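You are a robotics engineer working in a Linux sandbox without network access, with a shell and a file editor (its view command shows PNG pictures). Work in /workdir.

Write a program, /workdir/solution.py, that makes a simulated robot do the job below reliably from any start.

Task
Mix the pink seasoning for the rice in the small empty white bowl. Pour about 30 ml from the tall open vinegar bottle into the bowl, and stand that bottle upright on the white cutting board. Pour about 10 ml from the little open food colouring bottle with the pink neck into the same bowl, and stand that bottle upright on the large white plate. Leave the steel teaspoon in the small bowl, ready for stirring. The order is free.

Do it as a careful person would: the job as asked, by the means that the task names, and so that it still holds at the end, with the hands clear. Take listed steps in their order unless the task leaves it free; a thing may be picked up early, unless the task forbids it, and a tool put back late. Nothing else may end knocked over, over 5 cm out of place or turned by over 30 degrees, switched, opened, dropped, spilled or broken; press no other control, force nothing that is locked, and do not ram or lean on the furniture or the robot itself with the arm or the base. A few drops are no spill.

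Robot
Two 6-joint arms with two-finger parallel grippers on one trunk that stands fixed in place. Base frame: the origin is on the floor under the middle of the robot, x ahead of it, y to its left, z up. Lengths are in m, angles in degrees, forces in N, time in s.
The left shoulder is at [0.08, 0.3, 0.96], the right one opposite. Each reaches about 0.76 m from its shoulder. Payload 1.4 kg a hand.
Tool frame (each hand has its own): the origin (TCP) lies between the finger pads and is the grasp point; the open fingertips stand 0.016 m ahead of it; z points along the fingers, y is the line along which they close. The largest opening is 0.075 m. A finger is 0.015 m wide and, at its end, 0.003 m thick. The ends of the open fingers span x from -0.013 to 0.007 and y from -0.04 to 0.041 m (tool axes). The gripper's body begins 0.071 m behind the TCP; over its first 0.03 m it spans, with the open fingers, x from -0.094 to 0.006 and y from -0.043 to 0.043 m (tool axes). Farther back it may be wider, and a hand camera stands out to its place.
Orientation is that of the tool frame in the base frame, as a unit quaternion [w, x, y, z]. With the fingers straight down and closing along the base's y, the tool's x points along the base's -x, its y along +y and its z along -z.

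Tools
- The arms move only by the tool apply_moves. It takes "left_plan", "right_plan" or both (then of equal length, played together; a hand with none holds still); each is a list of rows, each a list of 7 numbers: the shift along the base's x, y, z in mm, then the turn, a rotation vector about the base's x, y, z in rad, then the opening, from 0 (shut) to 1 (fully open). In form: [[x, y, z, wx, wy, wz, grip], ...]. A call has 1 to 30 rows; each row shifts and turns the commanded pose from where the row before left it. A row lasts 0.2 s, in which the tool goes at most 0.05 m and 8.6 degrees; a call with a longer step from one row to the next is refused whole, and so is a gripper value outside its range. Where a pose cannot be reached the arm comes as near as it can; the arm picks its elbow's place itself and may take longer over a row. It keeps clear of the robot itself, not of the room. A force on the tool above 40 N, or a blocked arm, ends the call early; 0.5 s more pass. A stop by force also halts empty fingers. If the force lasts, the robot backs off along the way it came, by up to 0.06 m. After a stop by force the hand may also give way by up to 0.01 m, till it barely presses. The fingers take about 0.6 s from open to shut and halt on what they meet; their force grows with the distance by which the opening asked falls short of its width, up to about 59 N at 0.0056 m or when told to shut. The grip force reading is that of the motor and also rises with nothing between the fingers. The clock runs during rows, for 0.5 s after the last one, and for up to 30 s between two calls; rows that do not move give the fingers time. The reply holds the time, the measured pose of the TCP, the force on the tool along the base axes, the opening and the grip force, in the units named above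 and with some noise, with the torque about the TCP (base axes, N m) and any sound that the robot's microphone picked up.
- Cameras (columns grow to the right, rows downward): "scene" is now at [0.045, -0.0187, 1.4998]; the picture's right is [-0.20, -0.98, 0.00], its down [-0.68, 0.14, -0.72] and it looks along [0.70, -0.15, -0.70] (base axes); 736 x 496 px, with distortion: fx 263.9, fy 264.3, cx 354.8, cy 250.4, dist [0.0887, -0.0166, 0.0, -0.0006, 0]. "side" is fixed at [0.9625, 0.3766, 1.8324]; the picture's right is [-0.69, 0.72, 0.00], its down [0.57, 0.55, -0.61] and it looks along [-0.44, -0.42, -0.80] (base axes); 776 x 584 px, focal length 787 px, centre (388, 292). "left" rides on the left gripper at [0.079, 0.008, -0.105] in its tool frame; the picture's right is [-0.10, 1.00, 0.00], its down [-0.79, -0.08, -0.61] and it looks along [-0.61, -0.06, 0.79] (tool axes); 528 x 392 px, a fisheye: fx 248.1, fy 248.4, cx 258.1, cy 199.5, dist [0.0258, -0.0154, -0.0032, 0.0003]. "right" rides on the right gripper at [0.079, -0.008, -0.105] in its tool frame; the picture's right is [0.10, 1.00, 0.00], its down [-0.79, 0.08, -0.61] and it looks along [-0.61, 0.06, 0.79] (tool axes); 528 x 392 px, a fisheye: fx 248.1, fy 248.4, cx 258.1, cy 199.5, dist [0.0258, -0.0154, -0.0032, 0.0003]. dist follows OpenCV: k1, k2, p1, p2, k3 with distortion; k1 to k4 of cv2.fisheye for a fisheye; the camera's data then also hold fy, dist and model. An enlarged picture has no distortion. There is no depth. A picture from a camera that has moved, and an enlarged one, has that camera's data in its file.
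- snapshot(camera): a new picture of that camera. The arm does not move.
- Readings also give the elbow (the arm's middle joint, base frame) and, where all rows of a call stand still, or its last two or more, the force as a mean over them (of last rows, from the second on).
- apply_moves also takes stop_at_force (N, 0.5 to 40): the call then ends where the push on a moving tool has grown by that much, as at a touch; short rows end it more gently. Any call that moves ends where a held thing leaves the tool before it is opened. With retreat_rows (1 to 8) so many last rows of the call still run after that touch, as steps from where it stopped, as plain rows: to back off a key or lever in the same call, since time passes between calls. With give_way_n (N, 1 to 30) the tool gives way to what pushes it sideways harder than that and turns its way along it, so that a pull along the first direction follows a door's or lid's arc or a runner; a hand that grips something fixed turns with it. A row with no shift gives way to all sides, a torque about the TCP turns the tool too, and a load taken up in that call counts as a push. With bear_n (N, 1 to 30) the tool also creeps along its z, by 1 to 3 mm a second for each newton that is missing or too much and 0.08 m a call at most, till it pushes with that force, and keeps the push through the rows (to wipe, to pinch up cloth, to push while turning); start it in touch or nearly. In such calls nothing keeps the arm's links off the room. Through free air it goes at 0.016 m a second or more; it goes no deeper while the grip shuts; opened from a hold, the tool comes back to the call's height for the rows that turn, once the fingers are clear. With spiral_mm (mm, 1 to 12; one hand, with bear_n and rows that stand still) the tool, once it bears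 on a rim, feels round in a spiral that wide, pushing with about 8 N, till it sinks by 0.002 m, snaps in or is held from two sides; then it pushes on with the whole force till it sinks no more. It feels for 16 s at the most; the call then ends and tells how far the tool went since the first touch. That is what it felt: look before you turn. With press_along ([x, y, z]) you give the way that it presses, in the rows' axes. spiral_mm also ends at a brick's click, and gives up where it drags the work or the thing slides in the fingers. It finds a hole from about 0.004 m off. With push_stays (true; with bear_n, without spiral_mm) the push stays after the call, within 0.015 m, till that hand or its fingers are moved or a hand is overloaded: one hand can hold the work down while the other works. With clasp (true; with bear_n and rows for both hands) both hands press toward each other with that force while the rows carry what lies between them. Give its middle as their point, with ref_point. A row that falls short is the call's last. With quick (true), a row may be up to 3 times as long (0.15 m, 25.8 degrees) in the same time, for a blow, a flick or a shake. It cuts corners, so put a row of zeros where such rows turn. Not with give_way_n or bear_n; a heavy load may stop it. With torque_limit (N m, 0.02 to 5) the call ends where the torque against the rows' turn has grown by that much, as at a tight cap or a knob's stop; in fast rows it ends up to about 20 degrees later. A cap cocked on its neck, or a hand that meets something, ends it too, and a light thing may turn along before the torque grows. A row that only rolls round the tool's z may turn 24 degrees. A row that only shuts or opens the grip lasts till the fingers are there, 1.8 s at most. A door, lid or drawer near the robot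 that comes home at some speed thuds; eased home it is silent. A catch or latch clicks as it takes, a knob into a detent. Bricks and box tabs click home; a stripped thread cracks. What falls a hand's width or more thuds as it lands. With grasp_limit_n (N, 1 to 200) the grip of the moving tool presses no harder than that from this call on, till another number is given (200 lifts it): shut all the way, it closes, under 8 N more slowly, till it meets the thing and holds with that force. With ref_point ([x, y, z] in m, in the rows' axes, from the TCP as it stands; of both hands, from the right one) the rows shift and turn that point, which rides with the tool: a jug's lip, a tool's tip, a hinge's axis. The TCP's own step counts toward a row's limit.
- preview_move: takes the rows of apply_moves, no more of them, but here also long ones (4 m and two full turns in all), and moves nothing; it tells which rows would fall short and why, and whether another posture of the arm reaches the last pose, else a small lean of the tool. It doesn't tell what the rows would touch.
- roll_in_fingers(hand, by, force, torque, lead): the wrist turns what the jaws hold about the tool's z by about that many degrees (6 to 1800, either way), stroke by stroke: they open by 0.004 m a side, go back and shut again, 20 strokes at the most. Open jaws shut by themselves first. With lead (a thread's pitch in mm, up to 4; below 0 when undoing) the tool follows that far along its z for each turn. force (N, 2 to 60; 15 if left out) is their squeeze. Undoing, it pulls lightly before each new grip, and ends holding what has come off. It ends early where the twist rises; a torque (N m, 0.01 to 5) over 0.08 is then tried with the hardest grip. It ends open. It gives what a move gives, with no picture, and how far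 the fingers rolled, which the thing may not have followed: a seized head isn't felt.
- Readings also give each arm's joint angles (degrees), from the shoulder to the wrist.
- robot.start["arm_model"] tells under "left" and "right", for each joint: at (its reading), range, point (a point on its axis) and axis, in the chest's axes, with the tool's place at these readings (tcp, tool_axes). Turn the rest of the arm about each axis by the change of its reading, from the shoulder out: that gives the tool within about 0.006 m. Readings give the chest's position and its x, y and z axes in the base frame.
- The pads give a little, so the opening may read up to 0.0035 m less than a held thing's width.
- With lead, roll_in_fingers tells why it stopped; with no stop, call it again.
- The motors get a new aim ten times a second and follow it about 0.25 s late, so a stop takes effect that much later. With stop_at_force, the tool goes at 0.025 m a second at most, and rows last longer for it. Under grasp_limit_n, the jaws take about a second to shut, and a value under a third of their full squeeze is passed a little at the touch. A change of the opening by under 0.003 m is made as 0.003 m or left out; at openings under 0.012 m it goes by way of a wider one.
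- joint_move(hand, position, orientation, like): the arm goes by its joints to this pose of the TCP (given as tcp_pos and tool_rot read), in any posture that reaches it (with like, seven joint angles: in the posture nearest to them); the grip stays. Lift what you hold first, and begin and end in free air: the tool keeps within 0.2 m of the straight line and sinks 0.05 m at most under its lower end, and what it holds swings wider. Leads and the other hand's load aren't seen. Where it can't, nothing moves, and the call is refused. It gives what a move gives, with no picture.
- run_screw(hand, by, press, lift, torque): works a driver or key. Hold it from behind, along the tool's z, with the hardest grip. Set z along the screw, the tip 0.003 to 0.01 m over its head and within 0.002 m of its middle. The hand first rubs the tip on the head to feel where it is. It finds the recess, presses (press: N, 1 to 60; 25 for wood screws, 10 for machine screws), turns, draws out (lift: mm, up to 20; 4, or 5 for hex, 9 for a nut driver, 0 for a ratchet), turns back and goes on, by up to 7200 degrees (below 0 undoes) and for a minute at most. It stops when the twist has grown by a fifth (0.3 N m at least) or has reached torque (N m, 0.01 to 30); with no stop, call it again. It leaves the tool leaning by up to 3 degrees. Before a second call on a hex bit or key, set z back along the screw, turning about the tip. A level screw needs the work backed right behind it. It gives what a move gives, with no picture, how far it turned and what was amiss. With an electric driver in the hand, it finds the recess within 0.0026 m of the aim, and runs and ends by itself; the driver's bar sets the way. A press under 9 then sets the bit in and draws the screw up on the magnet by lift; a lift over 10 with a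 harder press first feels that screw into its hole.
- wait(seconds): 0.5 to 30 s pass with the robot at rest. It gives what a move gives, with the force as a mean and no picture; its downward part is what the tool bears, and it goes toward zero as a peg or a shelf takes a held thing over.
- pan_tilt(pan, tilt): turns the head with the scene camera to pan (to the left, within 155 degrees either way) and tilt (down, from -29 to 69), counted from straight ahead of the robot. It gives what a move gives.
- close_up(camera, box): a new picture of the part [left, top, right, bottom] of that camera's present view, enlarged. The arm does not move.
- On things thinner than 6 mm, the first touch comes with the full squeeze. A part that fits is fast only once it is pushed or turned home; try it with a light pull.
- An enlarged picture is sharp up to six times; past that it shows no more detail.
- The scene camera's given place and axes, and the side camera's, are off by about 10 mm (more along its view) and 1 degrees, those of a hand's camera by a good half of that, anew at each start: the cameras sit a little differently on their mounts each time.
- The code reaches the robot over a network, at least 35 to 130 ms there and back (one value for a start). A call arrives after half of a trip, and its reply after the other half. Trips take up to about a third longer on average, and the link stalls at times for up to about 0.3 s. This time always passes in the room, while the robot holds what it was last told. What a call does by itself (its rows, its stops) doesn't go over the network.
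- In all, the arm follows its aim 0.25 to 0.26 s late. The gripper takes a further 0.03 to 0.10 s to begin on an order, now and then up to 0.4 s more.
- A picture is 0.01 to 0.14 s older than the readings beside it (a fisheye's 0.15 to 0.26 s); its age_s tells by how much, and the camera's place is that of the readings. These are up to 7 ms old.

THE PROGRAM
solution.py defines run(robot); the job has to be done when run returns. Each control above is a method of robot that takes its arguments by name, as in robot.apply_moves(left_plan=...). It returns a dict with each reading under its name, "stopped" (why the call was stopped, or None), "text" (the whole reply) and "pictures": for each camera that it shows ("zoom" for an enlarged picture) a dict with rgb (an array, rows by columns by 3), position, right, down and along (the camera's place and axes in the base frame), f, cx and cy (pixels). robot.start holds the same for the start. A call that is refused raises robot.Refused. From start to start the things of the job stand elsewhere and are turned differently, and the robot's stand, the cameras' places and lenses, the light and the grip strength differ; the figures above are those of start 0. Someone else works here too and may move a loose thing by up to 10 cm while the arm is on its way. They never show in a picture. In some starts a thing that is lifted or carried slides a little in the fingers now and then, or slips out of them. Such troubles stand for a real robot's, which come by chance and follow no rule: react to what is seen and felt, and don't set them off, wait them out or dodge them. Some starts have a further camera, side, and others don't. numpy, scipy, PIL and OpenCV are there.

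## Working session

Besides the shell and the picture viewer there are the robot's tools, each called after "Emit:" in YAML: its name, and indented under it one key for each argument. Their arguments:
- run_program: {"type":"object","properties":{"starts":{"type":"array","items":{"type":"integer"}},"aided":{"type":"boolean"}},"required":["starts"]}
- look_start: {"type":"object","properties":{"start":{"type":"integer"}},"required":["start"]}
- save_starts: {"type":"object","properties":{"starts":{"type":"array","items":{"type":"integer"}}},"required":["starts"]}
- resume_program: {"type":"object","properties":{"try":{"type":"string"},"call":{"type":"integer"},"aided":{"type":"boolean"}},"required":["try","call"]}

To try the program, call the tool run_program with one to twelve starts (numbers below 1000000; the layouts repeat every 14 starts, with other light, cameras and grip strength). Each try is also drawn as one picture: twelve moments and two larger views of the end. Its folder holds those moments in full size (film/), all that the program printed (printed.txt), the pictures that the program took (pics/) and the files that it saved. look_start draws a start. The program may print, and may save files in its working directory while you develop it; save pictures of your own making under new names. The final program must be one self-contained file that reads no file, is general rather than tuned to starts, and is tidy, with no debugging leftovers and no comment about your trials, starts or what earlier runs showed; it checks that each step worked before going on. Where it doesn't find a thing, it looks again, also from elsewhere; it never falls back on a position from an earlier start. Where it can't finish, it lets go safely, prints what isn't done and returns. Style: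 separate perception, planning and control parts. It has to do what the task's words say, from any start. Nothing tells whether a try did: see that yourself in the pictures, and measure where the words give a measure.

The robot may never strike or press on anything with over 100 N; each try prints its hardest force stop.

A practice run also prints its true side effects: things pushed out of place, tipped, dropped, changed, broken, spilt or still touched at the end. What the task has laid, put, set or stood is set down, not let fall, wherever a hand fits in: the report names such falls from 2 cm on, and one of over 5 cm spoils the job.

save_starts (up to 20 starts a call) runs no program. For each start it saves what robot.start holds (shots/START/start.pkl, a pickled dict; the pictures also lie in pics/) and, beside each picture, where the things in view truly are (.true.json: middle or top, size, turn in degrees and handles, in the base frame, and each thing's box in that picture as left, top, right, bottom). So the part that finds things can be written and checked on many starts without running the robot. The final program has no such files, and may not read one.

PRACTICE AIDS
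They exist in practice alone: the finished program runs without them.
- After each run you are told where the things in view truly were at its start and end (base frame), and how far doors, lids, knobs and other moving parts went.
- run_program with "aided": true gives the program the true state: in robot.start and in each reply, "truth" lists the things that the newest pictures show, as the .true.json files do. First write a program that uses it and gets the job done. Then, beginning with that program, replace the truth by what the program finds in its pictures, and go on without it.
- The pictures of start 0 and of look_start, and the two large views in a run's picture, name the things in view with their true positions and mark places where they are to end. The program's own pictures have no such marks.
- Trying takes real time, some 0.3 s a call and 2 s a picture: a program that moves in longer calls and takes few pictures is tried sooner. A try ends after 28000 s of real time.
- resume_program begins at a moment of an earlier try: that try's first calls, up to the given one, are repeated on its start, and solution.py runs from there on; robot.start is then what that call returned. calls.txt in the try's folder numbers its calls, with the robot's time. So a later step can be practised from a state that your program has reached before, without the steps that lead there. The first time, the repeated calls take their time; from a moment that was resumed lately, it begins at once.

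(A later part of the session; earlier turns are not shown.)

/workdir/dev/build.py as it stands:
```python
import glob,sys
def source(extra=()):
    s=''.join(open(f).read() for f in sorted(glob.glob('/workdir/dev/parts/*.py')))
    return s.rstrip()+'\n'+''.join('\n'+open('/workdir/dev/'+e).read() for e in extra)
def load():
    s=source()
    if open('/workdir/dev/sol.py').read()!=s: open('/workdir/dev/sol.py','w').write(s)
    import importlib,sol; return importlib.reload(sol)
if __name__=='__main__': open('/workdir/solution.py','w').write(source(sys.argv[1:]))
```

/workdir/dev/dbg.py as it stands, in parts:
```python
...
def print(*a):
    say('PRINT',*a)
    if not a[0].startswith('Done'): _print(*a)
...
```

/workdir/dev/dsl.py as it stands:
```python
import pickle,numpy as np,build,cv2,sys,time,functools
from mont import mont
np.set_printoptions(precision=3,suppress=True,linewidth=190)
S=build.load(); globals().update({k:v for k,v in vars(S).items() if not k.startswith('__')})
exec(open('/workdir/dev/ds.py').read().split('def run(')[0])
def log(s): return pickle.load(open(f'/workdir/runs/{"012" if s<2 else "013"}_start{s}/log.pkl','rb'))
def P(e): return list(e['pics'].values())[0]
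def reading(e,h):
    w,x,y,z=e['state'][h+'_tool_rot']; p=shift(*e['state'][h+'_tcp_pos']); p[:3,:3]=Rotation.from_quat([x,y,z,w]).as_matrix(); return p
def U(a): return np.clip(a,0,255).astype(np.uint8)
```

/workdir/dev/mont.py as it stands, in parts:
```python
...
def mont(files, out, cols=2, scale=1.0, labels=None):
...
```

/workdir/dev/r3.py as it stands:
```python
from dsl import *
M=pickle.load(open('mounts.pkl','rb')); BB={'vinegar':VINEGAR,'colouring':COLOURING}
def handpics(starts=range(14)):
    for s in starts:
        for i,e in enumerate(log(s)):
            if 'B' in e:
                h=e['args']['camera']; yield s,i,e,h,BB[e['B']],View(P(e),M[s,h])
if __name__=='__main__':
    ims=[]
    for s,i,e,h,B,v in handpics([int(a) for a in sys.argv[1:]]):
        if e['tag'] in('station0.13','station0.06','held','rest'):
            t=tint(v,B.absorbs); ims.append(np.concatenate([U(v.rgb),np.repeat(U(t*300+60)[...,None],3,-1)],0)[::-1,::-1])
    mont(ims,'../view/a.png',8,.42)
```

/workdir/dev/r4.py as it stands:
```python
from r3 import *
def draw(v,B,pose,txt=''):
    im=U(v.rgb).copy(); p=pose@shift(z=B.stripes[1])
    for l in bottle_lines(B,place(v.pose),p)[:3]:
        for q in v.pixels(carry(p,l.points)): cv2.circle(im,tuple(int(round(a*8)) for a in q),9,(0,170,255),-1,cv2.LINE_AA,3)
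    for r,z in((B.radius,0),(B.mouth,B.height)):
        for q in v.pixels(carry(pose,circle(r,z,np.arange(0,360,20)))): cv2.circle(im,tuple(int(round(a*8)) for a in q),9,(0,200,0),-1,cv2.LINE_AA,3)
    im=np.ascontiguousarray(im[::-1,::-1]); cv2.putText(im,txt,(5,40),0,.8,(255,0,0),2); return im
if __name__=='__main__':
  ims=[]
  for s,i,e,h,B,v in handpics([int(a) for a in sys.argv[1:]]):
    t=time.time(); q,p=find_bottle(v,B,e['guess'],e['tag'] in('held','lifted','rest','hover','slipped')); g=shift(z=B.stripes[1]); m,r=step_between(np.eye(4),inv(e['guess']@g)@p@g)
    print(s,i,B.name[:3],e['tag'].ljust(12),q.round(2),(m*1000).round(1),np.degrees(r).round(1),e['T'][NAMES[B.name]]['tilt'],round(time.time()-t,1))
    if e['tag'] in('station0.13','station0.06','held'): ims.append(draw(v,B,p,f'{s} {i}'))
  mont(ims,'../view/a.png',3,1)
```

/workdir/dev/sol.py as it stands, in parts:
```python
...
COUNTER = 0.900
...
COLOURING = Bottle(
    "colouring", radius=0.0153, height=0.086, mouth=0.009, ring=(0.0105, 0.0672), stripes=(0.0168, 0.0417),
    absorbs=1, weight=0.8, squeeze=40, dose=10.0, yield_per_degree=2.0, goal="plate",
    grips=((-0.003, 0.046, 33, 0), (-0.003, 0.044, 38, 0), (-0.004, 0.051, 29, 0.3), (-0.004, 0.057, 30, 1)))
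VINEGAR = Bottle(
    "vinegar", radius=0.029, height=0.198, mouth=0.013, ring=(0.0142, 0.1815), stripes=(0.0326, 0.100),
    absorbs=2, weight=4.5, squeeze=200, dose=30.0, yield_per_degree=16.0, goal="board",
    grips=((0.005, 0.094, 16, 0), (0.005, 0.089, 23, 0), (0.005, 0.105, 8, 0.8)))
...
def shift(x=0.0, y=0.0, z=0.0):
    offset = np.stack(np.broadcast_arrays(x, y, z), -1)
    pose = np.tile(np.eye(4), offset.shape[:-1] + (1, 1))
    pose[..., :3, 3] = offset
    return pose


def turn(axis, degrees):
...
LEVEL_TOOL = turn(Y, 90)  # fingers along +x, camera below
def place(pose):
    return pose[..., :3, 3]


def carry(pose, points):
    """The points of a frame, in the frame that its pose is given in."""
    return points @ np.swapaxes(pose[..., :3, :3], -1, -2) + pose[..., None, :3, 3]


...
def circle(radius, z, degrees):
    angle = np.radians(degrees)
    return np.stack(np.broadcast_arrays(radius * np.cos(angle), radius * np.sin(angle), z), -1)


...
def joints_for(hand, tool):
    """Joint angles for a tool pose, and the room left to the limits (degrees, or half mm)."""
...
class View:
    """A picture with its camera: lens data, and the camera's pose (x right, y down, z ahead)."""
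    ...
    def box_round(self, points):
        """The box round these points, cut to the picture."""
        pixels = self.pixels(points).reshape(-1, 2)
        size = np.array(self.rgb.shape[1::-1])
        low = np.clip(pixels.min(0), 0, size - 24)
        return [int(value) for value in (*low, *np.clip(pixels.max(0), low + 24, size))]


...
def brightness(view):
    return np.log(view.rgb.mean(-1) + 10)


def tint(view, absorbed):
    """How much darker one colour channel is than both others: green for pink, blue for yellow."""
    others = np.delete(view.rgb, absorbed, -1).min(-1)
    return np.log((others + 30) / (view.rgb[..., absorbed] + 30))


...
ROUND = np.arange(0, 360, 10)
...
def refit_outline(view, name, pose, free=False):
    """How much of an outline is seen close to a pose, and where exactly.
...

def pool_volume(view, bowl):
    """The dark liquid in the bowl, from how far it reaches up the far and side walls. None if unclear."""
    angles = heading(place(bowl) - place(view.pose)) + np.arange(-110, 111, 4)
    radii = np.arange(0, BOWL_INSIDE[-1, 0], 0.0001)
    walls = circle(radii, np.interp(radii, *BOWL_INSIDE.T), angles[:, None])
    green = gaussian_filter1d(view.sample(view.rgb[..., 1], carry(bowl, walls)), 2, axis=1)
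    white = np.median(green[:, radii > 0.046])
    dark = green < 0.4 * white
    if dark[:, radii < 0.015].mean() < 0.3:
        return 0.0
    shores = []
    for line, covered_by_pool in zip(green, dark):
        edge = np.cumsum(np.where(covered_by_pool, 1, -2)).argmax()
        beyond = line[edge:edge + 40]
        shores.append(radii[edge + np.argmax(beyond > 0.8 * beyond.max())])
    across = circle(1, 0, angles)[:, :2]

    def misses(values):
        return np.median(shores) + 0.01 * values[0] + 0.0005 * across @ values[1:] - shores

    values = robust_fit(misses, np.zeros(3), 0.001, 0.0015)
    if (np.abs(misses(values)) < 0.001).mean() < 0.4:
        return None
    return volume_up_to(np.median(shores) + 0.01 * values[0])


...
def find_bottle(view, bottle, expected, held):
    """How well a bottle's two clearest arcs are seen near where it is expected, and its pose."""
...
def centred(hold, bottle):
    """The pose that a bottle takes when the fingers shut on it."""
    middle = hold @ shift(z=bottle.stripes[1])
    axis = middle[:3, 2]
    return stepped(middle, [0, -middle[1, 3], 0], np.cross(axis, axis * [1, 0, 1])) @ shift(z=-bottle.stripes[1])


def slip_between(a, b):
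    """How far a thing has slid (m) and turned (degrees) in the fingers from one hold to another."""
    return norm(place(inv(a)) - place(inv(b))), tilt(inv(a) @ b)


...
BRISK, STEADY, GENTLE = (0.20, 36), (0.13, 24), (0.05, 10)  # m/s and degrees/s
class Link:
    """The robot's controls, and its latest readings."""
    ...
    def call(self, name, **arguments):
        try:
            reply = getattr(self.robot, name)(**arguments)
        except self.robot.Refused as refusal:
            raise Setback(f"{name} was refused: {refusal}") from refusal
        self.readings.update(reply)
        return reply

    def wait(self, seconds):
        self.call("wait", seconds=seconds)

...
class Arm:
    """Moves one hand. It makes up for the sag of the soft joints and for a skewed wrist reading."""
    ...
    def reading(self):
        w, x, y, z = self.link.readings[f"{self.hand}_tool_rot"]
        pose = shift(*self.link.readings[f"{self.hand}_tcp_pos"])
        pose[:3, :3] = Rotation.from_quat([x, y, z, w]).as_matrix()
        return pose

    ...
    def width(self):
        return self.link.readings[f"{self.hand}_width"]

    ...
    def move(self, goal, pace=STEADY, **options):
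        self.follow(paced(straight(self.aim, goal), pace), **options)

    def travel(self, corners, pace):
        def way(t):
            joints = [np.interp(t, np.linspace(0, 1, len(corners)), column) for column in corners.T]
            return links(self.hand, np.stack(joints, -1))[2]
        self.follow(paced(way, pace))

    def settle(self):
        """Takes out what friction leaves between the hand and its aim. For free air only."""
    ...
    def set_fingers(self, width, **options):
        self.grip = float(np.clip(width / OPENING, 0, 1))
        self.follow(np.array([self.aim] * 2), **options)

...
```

```bash
cd /workdir/dev; cat > rl.py <<'E'
from dsl import *
import glob
BB={'vinegar':VINEGAR,'colouring':COLOURING}
def rlog(r):
    L=pickle.load(open(f'/workdir/runs/{r}/log.pkl','rb'))
    return L
def pic(e):
    p=dict(e['pic']); p['rgb']=cv2.imdecode(p['rgb'],1); return p
def hv(e): return View(pic(e),e['mount'])
from r4 import draw
E
cat > a1.py <<'E'
from rl import *
L=rlog('014_start2'); ims=[]
for i in (12,13,14):
    e=L[i]; v=hv(e); t=tint(v,1)
    ims+=[U(v.rgb)[::-1,::-1],draw(v,COLOURING,e['res'][1],str(i)),np.repeat(U(t*600+80)[...,None],3,-1)[::-1,::-1]]
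mont(ims,'../view/a.png',3,.8)
E
python3 a1.py; cat mont.py
```

```text
import sys
from PIL import Image, ImageDraw
def mont(files, out, cols=2, scale=1.0, labels=None):
    ims=[Image.open(f).convert('RGB') if isinstance(f,str) else Image.fromarray(f) for f in files]
    if scale!=1: ims=[i.resize((int(i.width*scale),int(i.height*scale)),Image.LANCZOS) for i in ims]
    w=max(i.width for i in ims); h=max(i.height for i in ims)
    rows=(len(ims)+cols-1)//cols
    M=Image.new('RGB',(w*cols,h*rows))
    for k,i in enumerate(ims):
        M.paste(i,((k%cols)*w,(k//cols)*h))
        t=labels[k] if labels else (files[k][-28:] if isinstance(files[k],str) else str(k))
        ImageDraw.Draw(M).text(((k%cols)*w+3,(k//cols)*h+3),t,fill=(255,0,0))
    M.save(out)
if __name__=='__main__':
    mont(sys.argv[4:],sys.argv[1],int(sys.argv[2]),float(sys.argv[3]))
```

View /workdir/view/a.png

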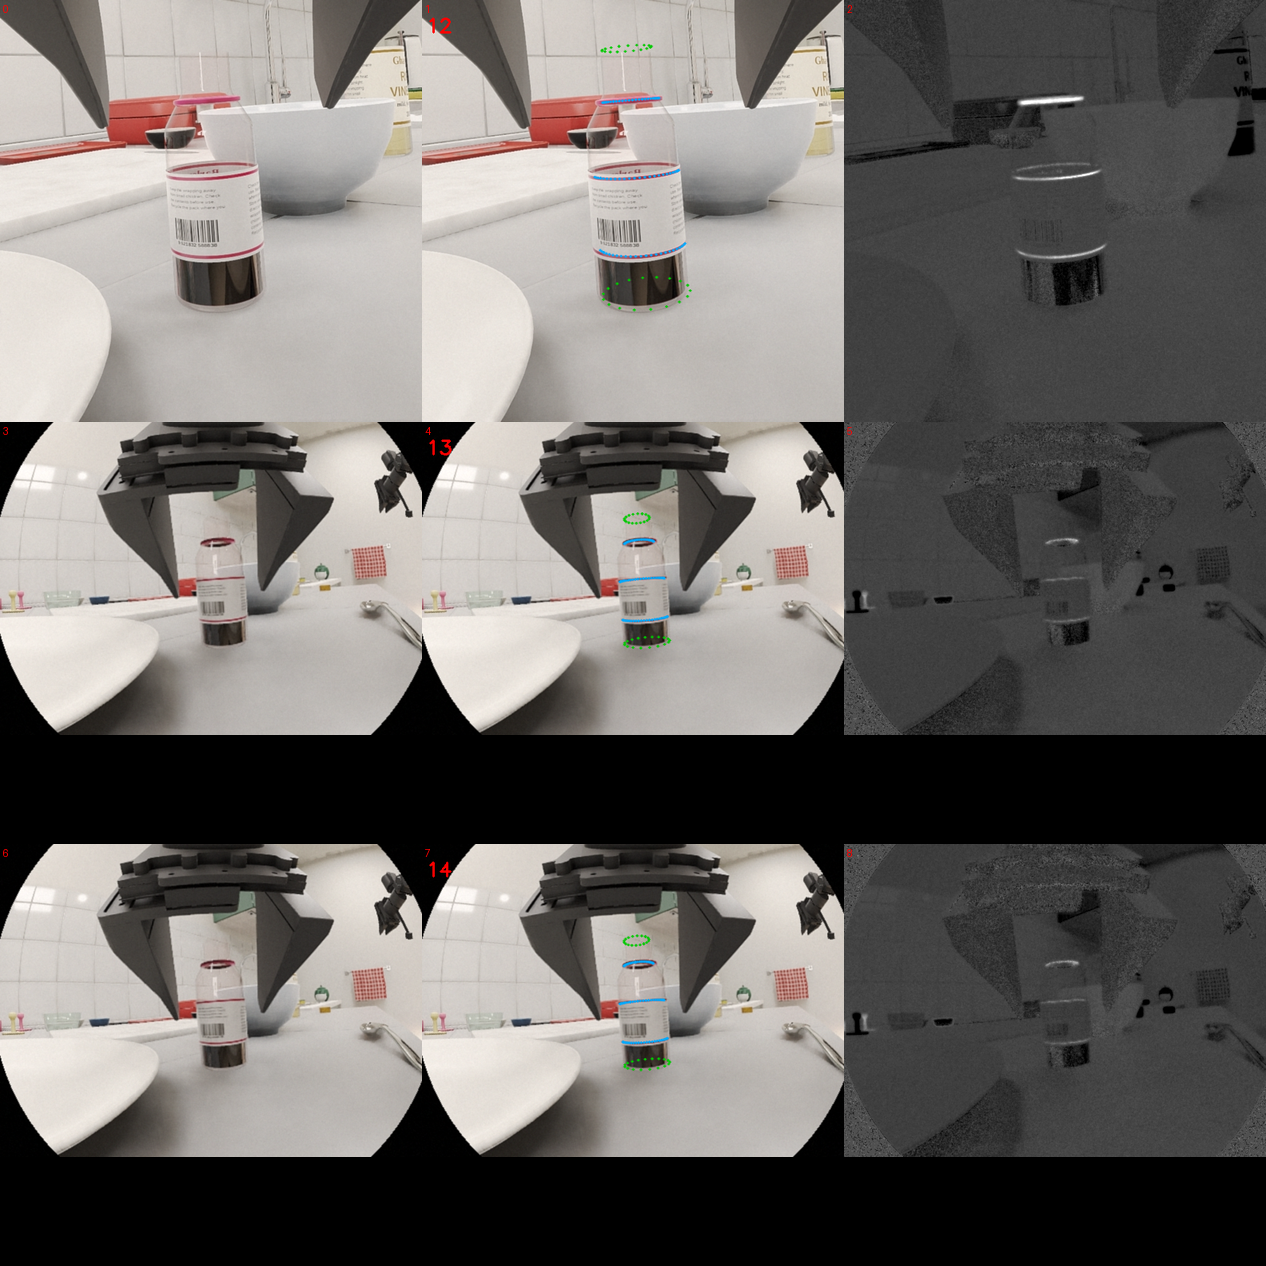

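```bash
cd /workdir/dev; cat > a2.py <<'E'
from rl import *
from r3 import handpics
import sol
cases=[]
for r in('014_start2','014_start3'):
    for i,e in enumerate(rlog(r)):
        if 'B' in e: cases.append((r[-1]+':%d'%i,hv(e),BB[e['B']],e['expected'],e['held'],e['name']))
last=None
for s,i,e,h,B,v in handpics():
    g=shift(z=B.stripes[1]); held=not e['tag'].startswith('station')
    if e['tag'] in('released',): continue
    if e['tag']=='station0.13': ex=e['guess']
    elif e['tag']=='held': ex=centred(last,B)
    elif held: ex=last
    else: ex=inv(reading(e,h))@lr@last
    cases.append((f'o{s}:{i}',v,B,ex,held,e['name']))
    if B is COLOURING and e['name']=='snapshot': continue
    last=find_bottle(v,B,ex,held)[1]; lr=reading(e,h)
pickle.dump([(n,dict(v.picture),v.pose,B.name,ex,held,k) for n,v,B,ex,held,k in cases],open('cases.pkl','wb'))
print(len(cases)); 
for n,v,B,ex,held,k in cases[:12]: print(n,k,v.rgb.shape,v.focal,v.centre)
E
time python3 a2.py; nproc
```

```text
286
2:10 close_up (528, 528, 3) [549.5 549.5] [270.2 553.3]
2:11 close_up (528, 528, 3) [793.1 793.1] [264.2 574.1]
2:12 close_up (528, 528, 3) [638.4 638.4] [271.8 442.4]
2:13 snapshot (392, 528, 3) [248.1 248.4] [258.1 199.5]
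2:14 snapshot (392, 528, 3) [248.1 248.4] [258.1 199.5]
2:18 close_up (528, 528, 3) [554.9 554.9] [267.2 544.5]
2:19 close_up (528, 528, 3) [801.9 801.9] [260.5 571.2]
2:20 close_up (528, 528, 3) [633.2 633.2] [268.6 446.1]
2:21 snapshot (392, 528, 3) [248.1 248.4] [258.1 199.5]
2:22 snapshot (392, 528, 3) [248.1 248.4] [258.1 199.5]
2:26 close_up (528, 528, 3) [536.7 536.7] [273.2 554.9]
2:27 close_up (528, 528, 3) [798.7 798.7] [275.7 574.4]
2
real	1m9.784s
user	1m6.741s
sys	0m3.110s
```

```bash
cd /workdir/dev; cat > a3.py <<'E'
from rl import *
import sol
from multiprocessing import Pool
C=pickle.load(open('cases.pkl','rb'))
t0=sol.tint
def one(a):
    i,k=a; n,p,pose,b,ex,held,kind=C[i]
    sol.tint=lambda v,c: t0(v,c)-k*sol.brightness(v)
    return sol.find_bottle(View(p,pose),BB[b],ex,held)
ks=(0,.12,.25)
with Pool(2) as P_: R=P_.map(one,[(i,k) for i in range(len(C)) for k in ks])
R=[R[i*3:i*3+3] for i in range(len(C))]; pickle.dump(R,open('a3.pkl','wb'))
for b in BB:
  for kind in('close_up','snapshot'):
    I=[i for i,c in enumerate(C) if c[3]==b and c[6]==kind]
    if not I: continue
    g=shift(z=BB[b].stripes[1])
    for j,k in enumerate(ks):
        q=np.array([R[i][j][0] for i in I]); d=np.array([[*slip_between(R[i][0][1]@g,R[i][j][1]@g)] for i in I])*[1000,1]
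        print(b,kind,len(I),k,'q',np.percentile(q,[0,5,25,50]).round(2),'diff',np.percentile(d,[50,90,100],axis=0).T.round(1).tolist())
E
time python3 a3.py
```

```text
vinegar close_up 16 0 q [0.92 0.95 1.   1.  ] diff [[0.0, 0.0, 0.0], [0.0, 0.0, 0.0]]
vinegar close_up 16 0.12 q [0.88 0.88 1.   1.  ] diff [[0.1, 0.9, 1.1], [0.0, 0.9, 1.0]]
vinegar close_up 16 0.25 q [0.88 0.91 1.   1.  ] diff [[0.1, 0.7, 0.8], [0.1, 0.5, 1.9]]
vinegar snapshot 111 0 q [0.46 0.79 0.88 0.96] diff [[0.0, 0.0, 0.0], [0.0, 0.0, 0.0]]
vinegar snapshot 111 0.12 q [0.75 0.88 0.92 0.96] diff [[0.5, 1.8, 9.5], [0.5, 2.8, 5.1]]
vinegar snapshot 111 0.25 q [0.38 0.73 0.88 0.92] diff [[0.4, 2.1, 82.8], [0.6, 3.7, 16.5]]
colouring close_up 71 0 q [0.71 0.75 0.83 0.92] diff [[0.0, 0.0, 0.0], [0.0, 0.0, 0.0]]
colouring close_up 71 0.12 q [0.38 0.4  0.54 0.62] diff [[1.7, 6.8, 9.6], [1.4, 3.3, 3.9]]
colouring close_up 71 0.25 q [0.21 0.33 0.48 0.54] diff [[4.6, 36.1, 67.1], [3.0, 8.7, 31.2]]
colouring snapshot 88 0 q [0.   0.   0.   0.25] diff [[0.0, 0.0, 0.0], [0.0, 0.0, 0.0]]
colouring snapshot 88 0.12 q [0.   0.17 0.42 0.58] diff [[28.5, 68.2, 119.2], [3.7, 10.9, 23.6]]
colouring snapshot 88 0.25 q [0.   0.17 0.45 0.67] diff [[32.2, 71.3, 88.2], [4.3, 10.9, 28.4]]
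real	3m47.745s
user	7m10.279s
sys	0m12.234s
```

```bash
cd /workdir/dev; grep -E "find_bottle .* True|wait|note|pool_vol|pour|rest|PRINT" ../runs/014_start3/dbg.txt | sed -e 's/find_bottle//; s/pool_volume/PV/' | cut -c1-120 | awk '{ $2=""; print }' | sed -e 's/F \[.*//' | paste -sd' ' | sed -e 's/ \([0-9]*\)  p[0-9]*\] wait/\n\1 wait/g; s/[0-9]*  p[0-9]*\]//g' | sed -E 's/([0-9]\.[0-9])[0-9]{4,}/\1/g' | cut -c1-330
```

```text
 col True 0.96 [-1. 1. 0.] [ 0.1 0.4 -0. ] ([0.542, 0.038, 0.968], 2)  pour 1.51 toward 120.0 twist -30 above 0.046  rest [-0.015 -0.015 0. ]  PV 0.0  note 0.0 next 74.50  col True 0.96 [ 1. -1. -1.] [ 0. -2.7 -0. ] ([0.527, -0.175, 1.019], 56)
76 wait tilt aim 74.50 read 73.72 err [ 2. -1. -5.]   PV 0.0  note 0.0 next 77.00  col True 0.92 [ 1. -0. -1.] [ 1.1 -2.9 0. ] ([0.529, -0.173, 1.009], 56)  pour 1.49 toward 120.0 twist -30 above 0.046  rest [ 0. -0.015 0. ]  PV 0.0  note 0.0 next 75.50  col True 1.00 [-1. -0. 0.] [-1.3 -0.2 0. ] ([0.542, -0.174, 1.019], 59)
94 wait tilt aim 75.50 read 75.08 err [ 3. -0. -4.]   PV 0.0  note 0.0 next 78.00  col True 1.00 [-1. -0. 0.] [-0.9 0.3 0. ] ([0.545, -0.173, 1.021], 59)
108 wait tilt aim 78.00 read 77.79 err [ 4. -0. -6.]   PV 0.0  note 0.0 next 80.50  col True 1.00 [-1. -0. 0.] [-0.9 0.2 0. ] ([0.545, -0.173, 1.016], 59)
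122 wait tilt aim 80.50 read 79.94 err [ 3. -1. -5.]   PV 0.0  note 0.0 next 83.00  col True 1.00 [-1. -0. 0.] [-0.9 0.3 0. ] ([0.546, -0.173, 1.021], 59)
136 wait tilt aim 83.00 read 82.84 err [ 4. -2. -7.]   PV 0.0  note 0.0 next 85.50  col True 1.00 [-1. -0. 0.] [-1.1 0.2 0. ] ([0.545, -0.173, 1.021], 59)
151 wait tilt aim 85.50 read 85.15 err [ 5. -0. -5.]   PV 1.2e-16  note 0.0 next 88.00  col True 1.00 [-1. -0. 0.] [-1.3 -0.2 0. ] ([0.546, -0.173, 1.02], 59)
166 wait tilt aim 88.00 read 87.48 err [ 5. -0. -3.]   PV 1.6  note 1.7 next 88.00  col True 1.00 [-1. -0. 0.] [-1.2 0. 0. ] ([0.546, -0.173, 1.017], 59)
180 wait tilt aim 88.00 read 87.61 err [ 4. 1. -5.]   PV 6.1  note 6.2 next 89.34  col True 1.00 [-1. -0. 0.] [-1.3 0.2 0. ] ([0.546, -0.173, 1.022], 59)
195 wait tilt aim 89.34 read 88.84 err [ 5. 0. -4.]   PV 6.4  note 6.4 next 90.59  col True 1.00 [-1. -0. 0.] [-1.3 0.2 0. ] ([0.546, -0.173, 1.022], 59)
210 wait tilt aim 90.59 read 90.15 err [ 5. 0. -4.]   PV 7.3  note 7.4 next 91.50  col True 1.00 [-1. -0. 0.] [-1.3 0.3 0. ] ([0.547, -0.173, 1.021], 59)
226 wait tilt aim 91.50 read 90.91 err [ 5. -0. -5.]   PV 9.0  note 9.0 next 91.87  col True 1.00 [-1. -0. 0.] [-1.1 1. 0. ] ([0.546, -0.173, 1.019], 59)
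241 wait tilt aim 91.87 read 91.28 err [ 5. -0. -5.]   PV 9.9  note 9.9 next 92.25  col True 1.00 [-1. -0. 0.] [-1. 0.8 0. ] ([0.546, -0.173, 1.017], 59)  col True 1.00 [-0. -0. 0.] [-1.4 0.4 0. ] ([0.443, 0.208, 0.971], 1)  col True 0.88 [-0. -0. 0.] [-0.7 0. 0. ] ([0.445, 0.212, 0.949], 1)  vin True 0.79 [-1. -1. 0.] [ 1.1 -0.
327 wait tilt aim 73.22 read 72.26 err [ 1. -1. -0.]   PV 10.0  note -0.0 next 74.44  vin True 1.00 [-3. 0. -1.] [-0.4 -2.4 -0. ] ([0.528, -0.229, 1.021], 59)
341 wait tilt aim 74.44 read 73.58 err [ 2. -2. -1.]   PV 10.0  note 0.0 next 75.66  vin True 1.00 [-3. 0. -1.] [-0.4 -2.5 -0. ] ([0.528, -0.23, 1.019], 58)
354 wait tilt aim 75.66 read 74.94 err [ 2. -2. -2.]   PV 10.0  note 0.0 next 76.88  vin True 1.00 [-3. 0. -1.] [-0.4 -2.5 -0. ] ([0.527, -0.229, 1.02], 58)
368 wait tilt aim 76.88 read 76.24 err [ 1. -2. -3.]   PV 10.0  note 0.0 next 78.09  vin True 1.00 [-3. 0. -1.] [-0.4 -2.5 -0. ] ([0.528, -0.23, 1.019], 58)
382 wait tilt aim 78.09 read 77.15 err [ 2. -2. 1.]   PV 9.9  note -0.0 next 79.31  vin True 1.00 [-3. 0. -1.] [-1.1 -2.6 0. ] ([0.528, -0.229, 1.019], 58)
396 wait tilt aim 79.31 read 78.32 err [ 2. -2. 0.]   PV 10.0  note 0.0 next 80.53  vin True 1.00 [-4. 0. -1.] [-0.5 -2.6 -0. ] ([0.529, -0.23, 1.019], 58)
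410 wait tilt aim 80.53 read 79.60 err [ 2. -1. 1.]   PV 10.0  note 0.0 next 81.75  vin True 1.00 [-4. 0. -1.] [-0.6 -2.6 -0. ] ([0.529, -0.23, 1.018], 58)
424 wait tilt aim 81.75 read 80.92 err [ 2. -2. -4.]   PV 10.0  note 0.0 next 82.97  vin True 1.00 [-4. 0. -1.] [-0.5 -2.6 -0. ] ([0.528, -0.23, 1.02], 58)
438 wait tilt aim 82.97 read 82.25 err [ 2. -2. -4.]   PV 10.0  note 0.0 next 84.19  vin True 1.00 [-4. 0. -1.] [-0.4 -2.6 -0. ] ([0.528, -0.229, 1.018], 58)
453 wait tilt aim 84.19 read 83.27 err [ 2. -2. -4.]   PV 9.9  note -0.0 next 85.41  vin True 1.00 [-4. 0. -2.] [-0.6 -5.3 -0. ] ([0.528, -0.23, 1.021], 56)  pour 1.23 toward 90.0 twist -30 above 0.046  rest [ 0. -0.015 0. ]  PV 9.9  note -0.0 next 82.62  vin True 1.00 [-6. 0. -4.] [ 0. -1.6 0. ] ([0.525, -0.247, 1.032], 58)  po
476 wait tilt aim 79.84 read 78.77 err [ 3. -2. -2.]   PV 10.0  note 0.0 next 81.06  vin True 1.00 [ 0. 0. -0.] [-0.1 0. 0. ] ([0.532, -0.24, 1.016], 60)
490 wait tilt aim 81.06 read 79.97 err [ 3. -2. -2.]   PV 10.0  note 0.0 next 82.28  vin True 1.00 [ 0. -0. -0.] [0.1 0.1 0. ] ([0.532, -0.24, 1.017], 60)
504 wait tilt aim 82.28 read 81.21 err [ 3. -2. -1.]   PV 9.9  note -0.0 next 83.50  vin True 1.00 [ 0. -0. -0.] [0. 0.1 0. ] ([0.532, -0.24, 1.018], 60)
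519 wait tilt aim 83.50 read 82.12 err [ 2. -2. -4.]   PV 10.0  note 0.0 next 84.72  vin True 1.00 [ 0. 0. -0.] [-0.2 0.1 0. ] ([0.532, -0.24, 1.019], 60)
534 wait tilt aim 84.72 read 83.90 err [ 3. -2. -4.]   PV 9.9  note -0.0 next 85.94  vin True 1.00 [ 0. -0. -0.] [ 0.1 0.2 -0. ] ([0.532, -0.241, 1.017], 60)
548 wait tilt aim 85.94 read 85.00 err [ 3. -3. -4.]   PV 7.4  note -2.5 next 87.16  vin True 1.00 [ 0. 0. -0.] [-0.1 0.2 0. ] ([0.532, -0.241, 1.016], 60)
564 wait tilt aim 87.16 read 85.81 err [ 2. -2. -4.]   PV 17.3  note 7.4 next 87.16  vin True 1.00 [ 0. 0. -0.] [-0. 0.1 -0. ] ([0.533, -0.24, 1.017], 60)
578 wait tilt aim 87.16 read 85.97 err [ 3. -3. -4.]   PV 19.7  note 9.7 next 88.04  vin True 1.00 [ 0. -0. -0.] [0. 0.2 0. ] ([0.532, -0.241, 1.017], 60)
594 wait tilt aim 88.04 read 87.04 err [ 3. -3. -4.]   PV 42.6  note 32.7 next 88.23  vin True 1.00 [ 0. 0. -0.] [-0.1 0.1 0. ] ([0.533, -0.241, 1.018], 60)  vin True 0.92 [ 0. 0. -0.] [-0.1 0.4 0. ] ([0.7, -0.134, 1.027], 2)  vin True 0.92 [0. 0. 0.] [-0.3 0.5 0. ] ([0.702, -0.133, 1.01], 1) 688  Done: 9.9 of 10 ml colouring po
```

```bash
cd /workdir/dev; cat > a4.py <<'E'
from rl import *
L=rlog(sys.argv[1]); ims=[]; lab=[]
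I=[i for i,e in enumerate(L) if 'bowl' in e]
print([(i,None if L[i]['res'] is None else round(L[i]['res'],1)) for i in I])
for i in [int(a) for a in sys.argv[2:]]:
    e=L[i]; v=View(pic(e)); b=v.box_round(carry(e['bowl'],circle(.06,np.array([[0],[.06]]),ROUND)))
    ims.append(cv2.resize(U(v.rgb)[b[1]:b[3],b[0]:b[2]],(330,330))); lab.append(f'{i} {e["res"]}'[:10])
if ims: mont(ims,'../view/a.png',4,1,lab)
E
python3 a4.py 014_start3
```

```text
[(15, 0.0), (17, 0.0), (19, 0.0), (21, 0.0), (23, 0.0), (25, 0.0), (27, 0.0), (29, np.float64(0.0)), (31, np.float64(1.7)), (33, np.float64(6.2)), (35, np.float64(6.4)), (37, np.float64(7.4)), (39, np.float64(9.0)), (41, np.float64(9.9)), (56, np.float64(10.0)), (58, np.float64(10.0)), (60, np.float64(10.0)), (62, np.float64(10.0)), (64, np.float64(10.0)), (66, np.float64(10.0)), (68, np.float64(10.0)), (70, np.float64(10.0)), (72, np.float64(10.0)), (74, np.float64(10.0)), (76, np.float64(10.0)), (78, np.float64(10.0)), (80, np.float64(10.0)), (82, np.float64(10.0)), (84, np.float64(10.0)), (86, np.float64(10.0)), (88, np.float64(10.0)), (90, np.float64(10.0)), (92, np.float64(7.5)), (94, np.float64(17.4)), (96, np.float64(19.7)), (98, np.float64(42.7))]
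```

```bash
cd /workdir/dev; python3 a4.py 014_start3 27 29 31 33 35 37 39 41 90 92 94 98 >/dev/null
```

```text
(no output)
```

View /workdir/view/a.png

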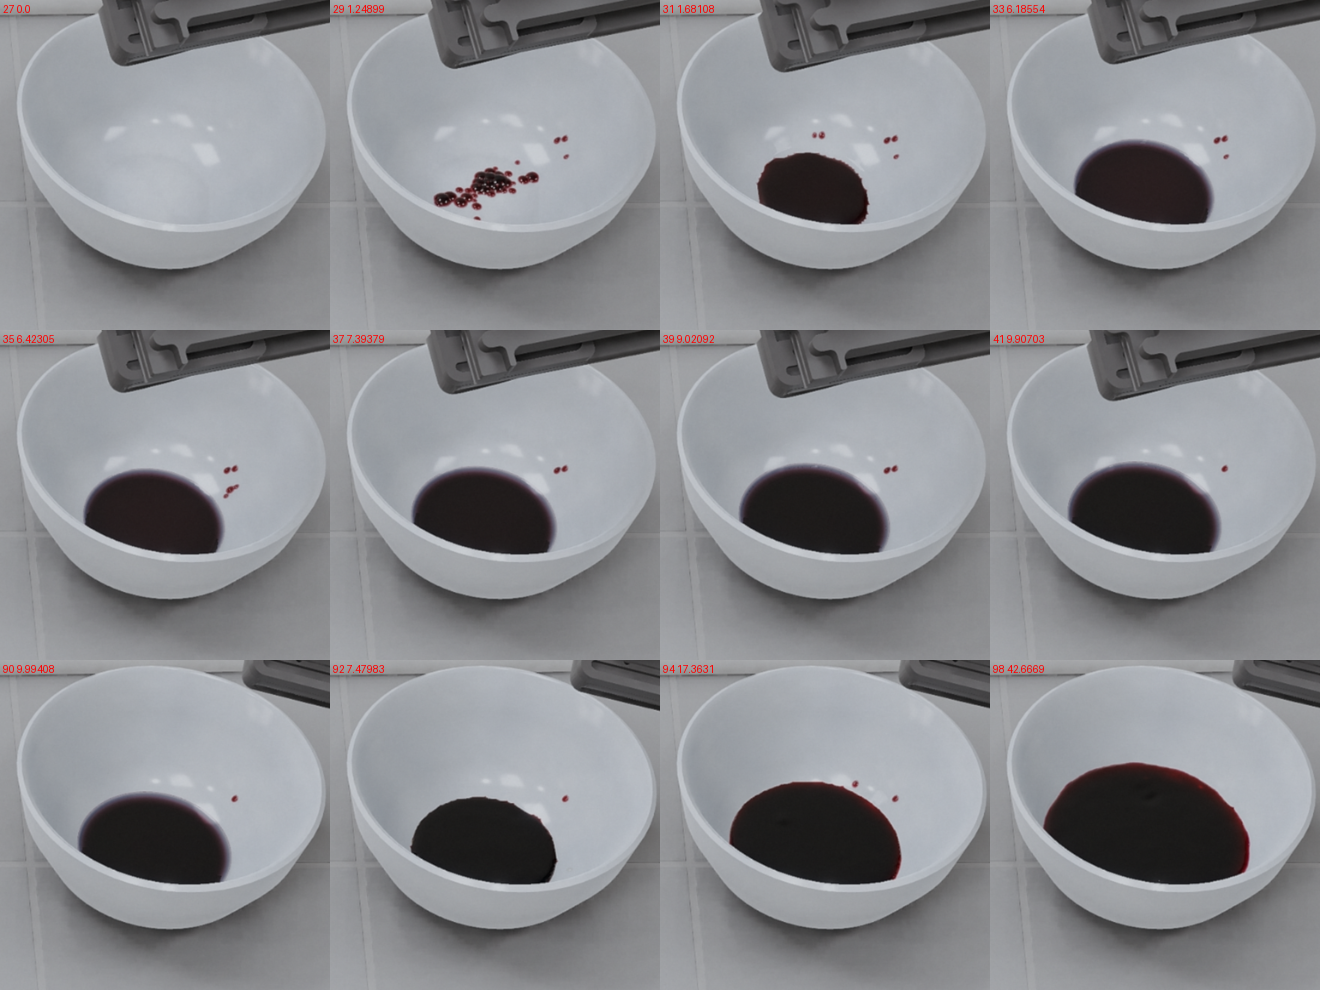

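```bash
cd /workdir/dev; cat > a5.py <<'E'
from rl import *
L=rlog('014_start3'); ims=[]; lab=[]
b0=L[98]['bowl']
for i,e in enumerate(L):
    if i>=98 and e['args'].get('camera')=='scene' and 'view_of' in e['stack'] and 'check_unmoved' not in e['stack']:
        v=View(pic(e)); q,b=refit_outline(v,'bowl',b0); r=pool_volume(v,b); print(i,e['stack'][2:],round(e['state']['time'],1),round(q,2),r)
        x=v.box_round(carry(b,circle(.06,np.array([[0],[.06]]),ROUND)))
        ims.append(cv2.resize(U(v.rgb)[x[1]:x[3],x[0]:x[2]],(330,330))); lab.append(f'{i} {r}'[:10])
mont(ims,'../view/a.png',4,1,lab)
print([(i,round(e['state']['time'],1)) for i,e in enumerate(L) if i>=96])
E
python3 a5.py; ls ../runs/0{08,09,10,11}_start3/ ../runs/0{08,09,10,11}_start3/pics | head -80 | paste -sd' '; cat s1.py
```

```text
98 ['view_of', 'pool', 'measure_pool', 'dose'] 599.1 0.96 42.66690552151269
107 ['view_of', 'bowl_in_full_view', 'spoon_in_bowl', 'add_spoon'] 625.1 0.98 42.164444009764345
116 ['view_of', 'bowl_in_full_view', 'spoon_in_bowl', 'add_spoon'] 688.3 0.97 44.10139309270083
[(96, 583.8), (97, 583.8), (98, 599.1), (99, 599.1), (100, 609.9), (101, 609.9), (102, 615.7), (103, 625.1), (104, 625.1), (105, 625.1), (106, 625.1), (107, 625.1), (108, 625.1), (109, 625.1), (110, 625.1), (111, 646.6), (112, 655.1), (113, 675.5), (114, 688.3), (115, 688.3), (116, 688.3), (117, 688.3)]
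../runs/008_start3/: calls.txt film film.png log.pkl pics printed.txt solution.py  ../runs/008_start3/pics: 000_left.json 000_left.png 000_right.json 000_right.png 000_scene.json 000_scene.png 000_side.json 000_side.png 006_scene.json 006_scene.png 007_zoom.json 007_zoom.png 008_zoom.json 008_zoom.png 013_right.json 013_right.png 014_zoom.json 014_zoom.png 017_right.json 017_right.png 021_right.json 021_right.png 023_right.json 023_right.png 025_right.json 025_right.png 029_right.json 029_right.png 032_right.json 032_right.png 033_zoom.json 033_zoom.png 036_right.json 036_right.png 040_right.json 040_right.png 042_right.json 042_right.png 044_right.json 044_right.png 048_right.json 048_right.png 051_right.json 051_right.png 052_zoom.json 052_zoom.png 056_right.json 056_right.png 059_right.json 059_right.png 061_right.json 061_right.png 064_right.json 064_right.png 067_right.json 067_right.png  ../runs/009_start3/: calls.txt film film.png log.pkl pics printed.txt solution.py  ../runs/009_start3/pics: 000_left.json 000_left.png 000_right.json
from dsl import *
def pools():
    for run in('009_start3','010_start3','011_start3'):
        L=pickle.load(open(f'../runs/{run}/log.pkl','rb'))
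        for i,e in enumerate(L):
            if e.get('pics') and e['name']=='close_up' and e['args'].get('camera')=='scene':
                b=e['args']['box']
                if b[2]-b[0]<130: yield run,i,e
if __name__=='__main__':
    A=list(pools()); print(len(A),[(r[:3],i) for r,i,e in A][::6]); ims=[];lab=[]
    for r,i,e in A[::max(1,len(A)//24)]:
        v=View(P(e)); c=v.pixels(np.r_[e['T']['small rice bowl']['centre'][:2],.94]).astype(int); w=int(v.focal[0]*.075/.7)
        ims.append(cv2.resize(np.pad(U(v.rgb),((300,300),(300,300),(0,0)))[c[1]+300-w:c[1]+300+w,c[0]+300-w:c[0]+300+w],(240,240))); lab.append(f'{r[:3]} {i}')
    mont(ims,'../view/a.png',7,1,lab)
```

View /workdir/view/a.png

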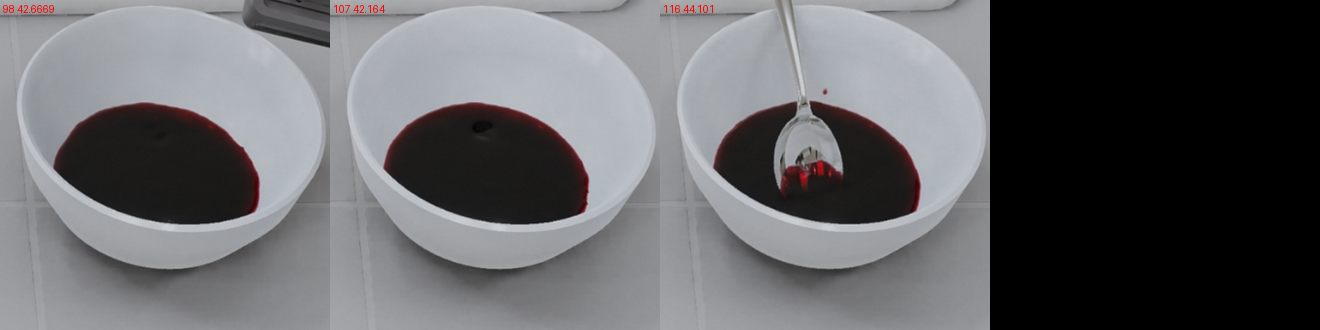

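```bash
cd /workdir/dev; grep -nE "close_up" ../runs/014_start3/calls.txt | awk 'NR>38' | cut -c1-70 | sed -n '1,14p;42,70p'; head -5 ../runs/014_start3/calls.txt | cut -c1-200; python3 - <<'E'
from rl import *
L=rlog('014_start3'); print(L[46]['T']['small rice bowl'], [(i,e['n'],round(e['state']['time'])) for i,e in enumerate(L) if 'bowl_in_full_view' in e['stack']])
print({k:v['centre'] if 'centre' in v else None for k,v in L[50]['T'].items()})
E
```

```text
130:130 255.9 s close_up
131:131 256.1 s close_up
136:136 262.8 s close_up
140:140 273.8 s close_up
141:141 273.9 s close_up
142:142 278.7 s close_up
143:143 278.9 s close_up
144:144 283.5 s close_up
150:150 291.8 s close_up
154:154 295.9 s close_up
168:168 318.7 s close_up
174:174 332.1 s close_up
180:180 345.5 s close_up
186:186 359.0 s close_up
334:334 675.6 s close_up
341:341 688.4 s close_up
342:342 688.6 s close_up
343:343 688.9 s close_up
344:344 689.0 s close_up
1 2.0 s apply_moves
2 6.0 s apply_moves
3 8.1 s apply_moves
4 12.1 s apply_moves
5 12.2 s snapshot
{'name': 'small rice bowl', 'centre': [0.524, -0.128, 0.93], 'size': [0.118, 0.115, 0.061], 'yaw': 158.0, 'tilt': 0, 'foot_top_z': [0.9, 0.961]} [(9, 24, 25), (50, 143, 274), (107, 306, 625), (116, 342, 688)]
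{'rice vinegar bottle': [0.547, -0.33, 0.999], 'small rice bowl': [0.524, -0.128, 0.93], 'board_top': None, 'food colouring bottle': [0.447, 0.214, 0.949], 'serving plate_top': None, 'teaspoon': [0.418, -0.164, 0.907], 'serving plate': [0.445, 0.232, 0.91], 'vinegar cap': [0.5, -0.4, 0.908], 'right unit drawer': [0.577, -0.3, 0.78], 'colouring cap': [0.6, 0.33, 0.908], 'right middle cupboard door': [0.379, 0.176, 0.51], 'white board': [0.765, -0.02, 0.905], 'rice spoon': [0.752, 0.396, 0.996], 'salt dish': [0.965, 0.025, 0.915], 'glass water dish': [0.975, 0.135, 0.924], 'dip dish': [0.88, -0.295, 0.913], 'mixing bowl': [0.765, 0.45, 0.958]}
```

```bash
cd /workdir/dev; cat > dump.py <<'E'
def run(robot):
    link=Link(robot); r=link.call('snapshot',camera='scene')
    b=np.array([t for t in r['truth'] if t['name']=='small rice bowl'][0]['centre']); b[2]=COUNTER
    hand='right' if b[1]<0 else 'left'; s=1 if hand=='right' else -1
    a=Arm(link,hand)
    g=shift(*b)@shift(0,-s*0.055,0.047)@turn(X,s*8)@turn(Y,80)@LEVEL_TOOL
    a.set_fingers(.05,grasp_limit_n=200)
    up=shift(z=.2)@g
    a.travel(joints_for(hand,np.array([a.aim,up]))[0],BRISK); a.move(shift(z=.06)@g); a.settle(); a.move(g,GENTLE)
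    a.set_fingers(0); link.wait(1); print('width',a.width())
    a.move(shift(z=.11)@g,GENTLE,weight=1.5)
    link.call('snapshot',camera='scene')
    p=place(a.aim)
    for k in (45,80,105,115):
        try: a.move(shift(*p)@turn(X,-s*k)@shift(*-p)@shift(z=.11)@g,STEADY)
        except Setback as e: print(e)
    link.wait(8); link.call('close_up',camera='scene',box=[250,130,560,400]); link.call('snapshot',camera=hand)
E
python3 build.py dump.py
```

```text
(no output)
```

Emit:
resume_program:
  try: "014_start3"
  call: 144
  aided: true

```text
start 3: the program crashed; ended at 289 s after 3 calls; force stops 0; side effects: something was spilt; picture: runs/015_start3/film.png
truly, at the start (base frame, m): rice vinegar bottle middle [0.547, -0.33, 0.999], turned -12.0 degrees; small rice bowl middle [0.524, -0.128, 0.93], turned 158.0 degrees; board top [0.765, -0.02, 0.911], turned -88.0 degrees; food colouring bottle middle [0.546, 0.04, 0.943], turned -7.0 degrees; serving plate top [0.445, 0.232, 0.906], turned 112.0 degrees; teaspoon middle [0.418, -0.164, 0.907], turned -89.0 degrees; serving plate middle [0.445, 0.232, 0.91], turned 112.0 degrees; vinegar cap middle [0.5, -0.4, 0.908], turned -90.0 degrees; right unit drawer middle [0.577, -0.3, 0.78], slid to 0.0 (shut 0.0, open 0.475); colouring cap middle [0.6, 0.33, 0.908], turned -90.0 degrees; right middle cupboard door middle [0.379, 0.176, 0.51], turned to 0.0 degrees (shut 0.0, open 108.0)
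truly, at the end (base frame, m): rice vinegar bottle middle [0.547, -0.33, 0.999], turned -12.0 degrees; small rice bowl middle [0.524, -0.128, 0.93], turned 158.0 degrees; board top [0.765, -0.02, 0.911], turned -88.0 degrees; food colouring bottle middle [0.447, 0.214, 0.949], turned 35.0 degrees; serving plate top [0.445, 0.232, 0.906], turned 112.0 degrees; teaspoon middle [0.418, -0.164, 0.907], turned -89.0 degrees; vinegar cap middle [0.5, -0.4, 0.908], turned -90.0 degrees; right unit drawer middle [0.577, -0.3, 0.78], slid to 0.0 (shut 0.0, open 0.475); white board middle [0.765, -0.02, 0.905], turned -88.0 degrees; dip dish middle [0.88, -0.295, 0.913], turned -90.0 degrees
truly, parts that move: right unit drawer slides from 0 (shut) to 475 (open) mm: 0 at the start, 0 to 0 on the way, 0 at the end; right middle cupboard door turns from 0 (shut) to 108 (open) degrees: 0 at the start, 0 to 0 on the way, 0 at the end
Traceback (most recent call last):
  File "solution.py", line 1720, in run
    a.travel(joints_for(hand,np.array([a.aim,up]))[0],BRISK); a.move(shift(z=.06)@g); a.settle(); a.move(g,GENTLE)
    ~~~~~~~~^^^^^^^^^^^^^^^^^^^^^^^^^^^^^^^^^^^^^^^^^^^^^^^^
  File "solution.py", line 1298, in travel
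    self.follow(paced(way, pace))
    ~~~~~~~~~~~^^^^^^^^^^^^^^^^^^
  File "solution.py", line 1284, in follow
    self.resume("did not reach its aim")
    ~~~~~~~~~~~^^^^^^^^^^^^^^^^^^^^^^^^^
  File "solution.py", line 1289, in resume
    raise Setback(f"the {self.hand} arm {reason}")
<run_path>.Setback: the right arm did not reach its aim
```

View /workdir/runs/015_start3/film.png

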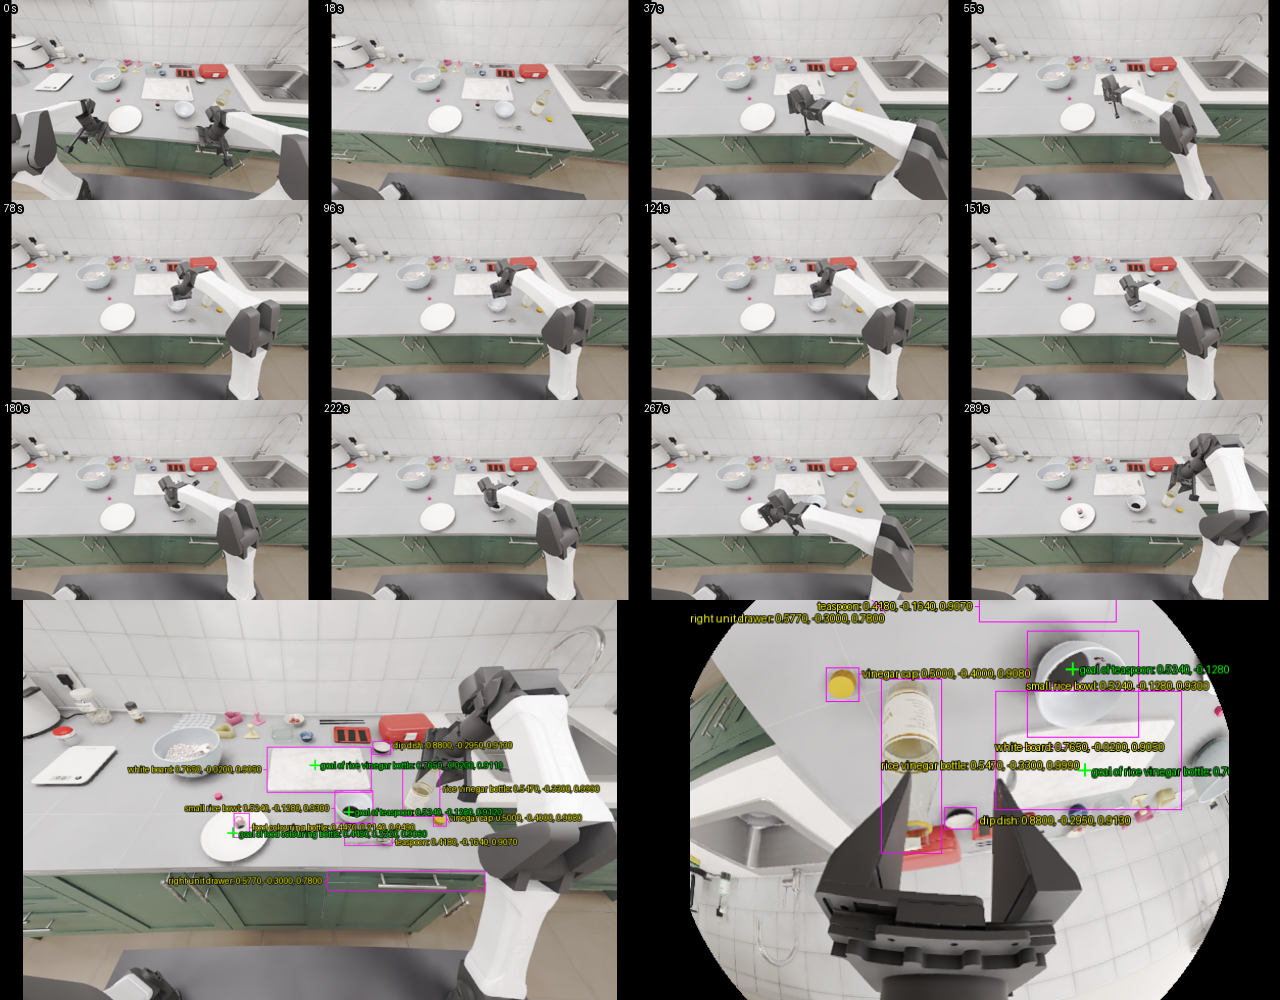

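```bash
cd /workdir/runs; ls 015_start3 015_start3/film 015_start3/pics 014_start3/film | paste -sd' '; tail -5 015_start3/calls.txt; cat 014_start3/printed.txt
```

```text
014_start3/film: 00_0s.png 01_24s.png 02_55s.png 03_85s.png 04_110s.png 05_161s.png 06_206s.png 07_301s.png 08_373s.png 09_467s.png 10_644s.png 11_689s.png  015_start3: calls.txt film film.png pics printed.txt solution.py  015_start3/film: 00_0s.png 01_18s.png 02_37s.png 03_55s.png 04_78s.png 05_96s.png 06_124s.png 07_151s.png 08_180s.png 09_222s.png 10_267s.png 11_289s.png  015_start3/pics: 176_zoom.json 176_zoom.png 178_scene.json 178_scene.png
143 278.9 s close_up
144 283.5 s close_up
145 283.6 s snapshot
146 284.7 s apply_moves
147 288.4 s apply_moves
col 87.5:1.7 87.6:6.2 88.8:6.4 90.1:7.4 90.9:9.0 91.3:9.9
vin 85.8:7.4 86.0:9.7 87.0:32.7
```

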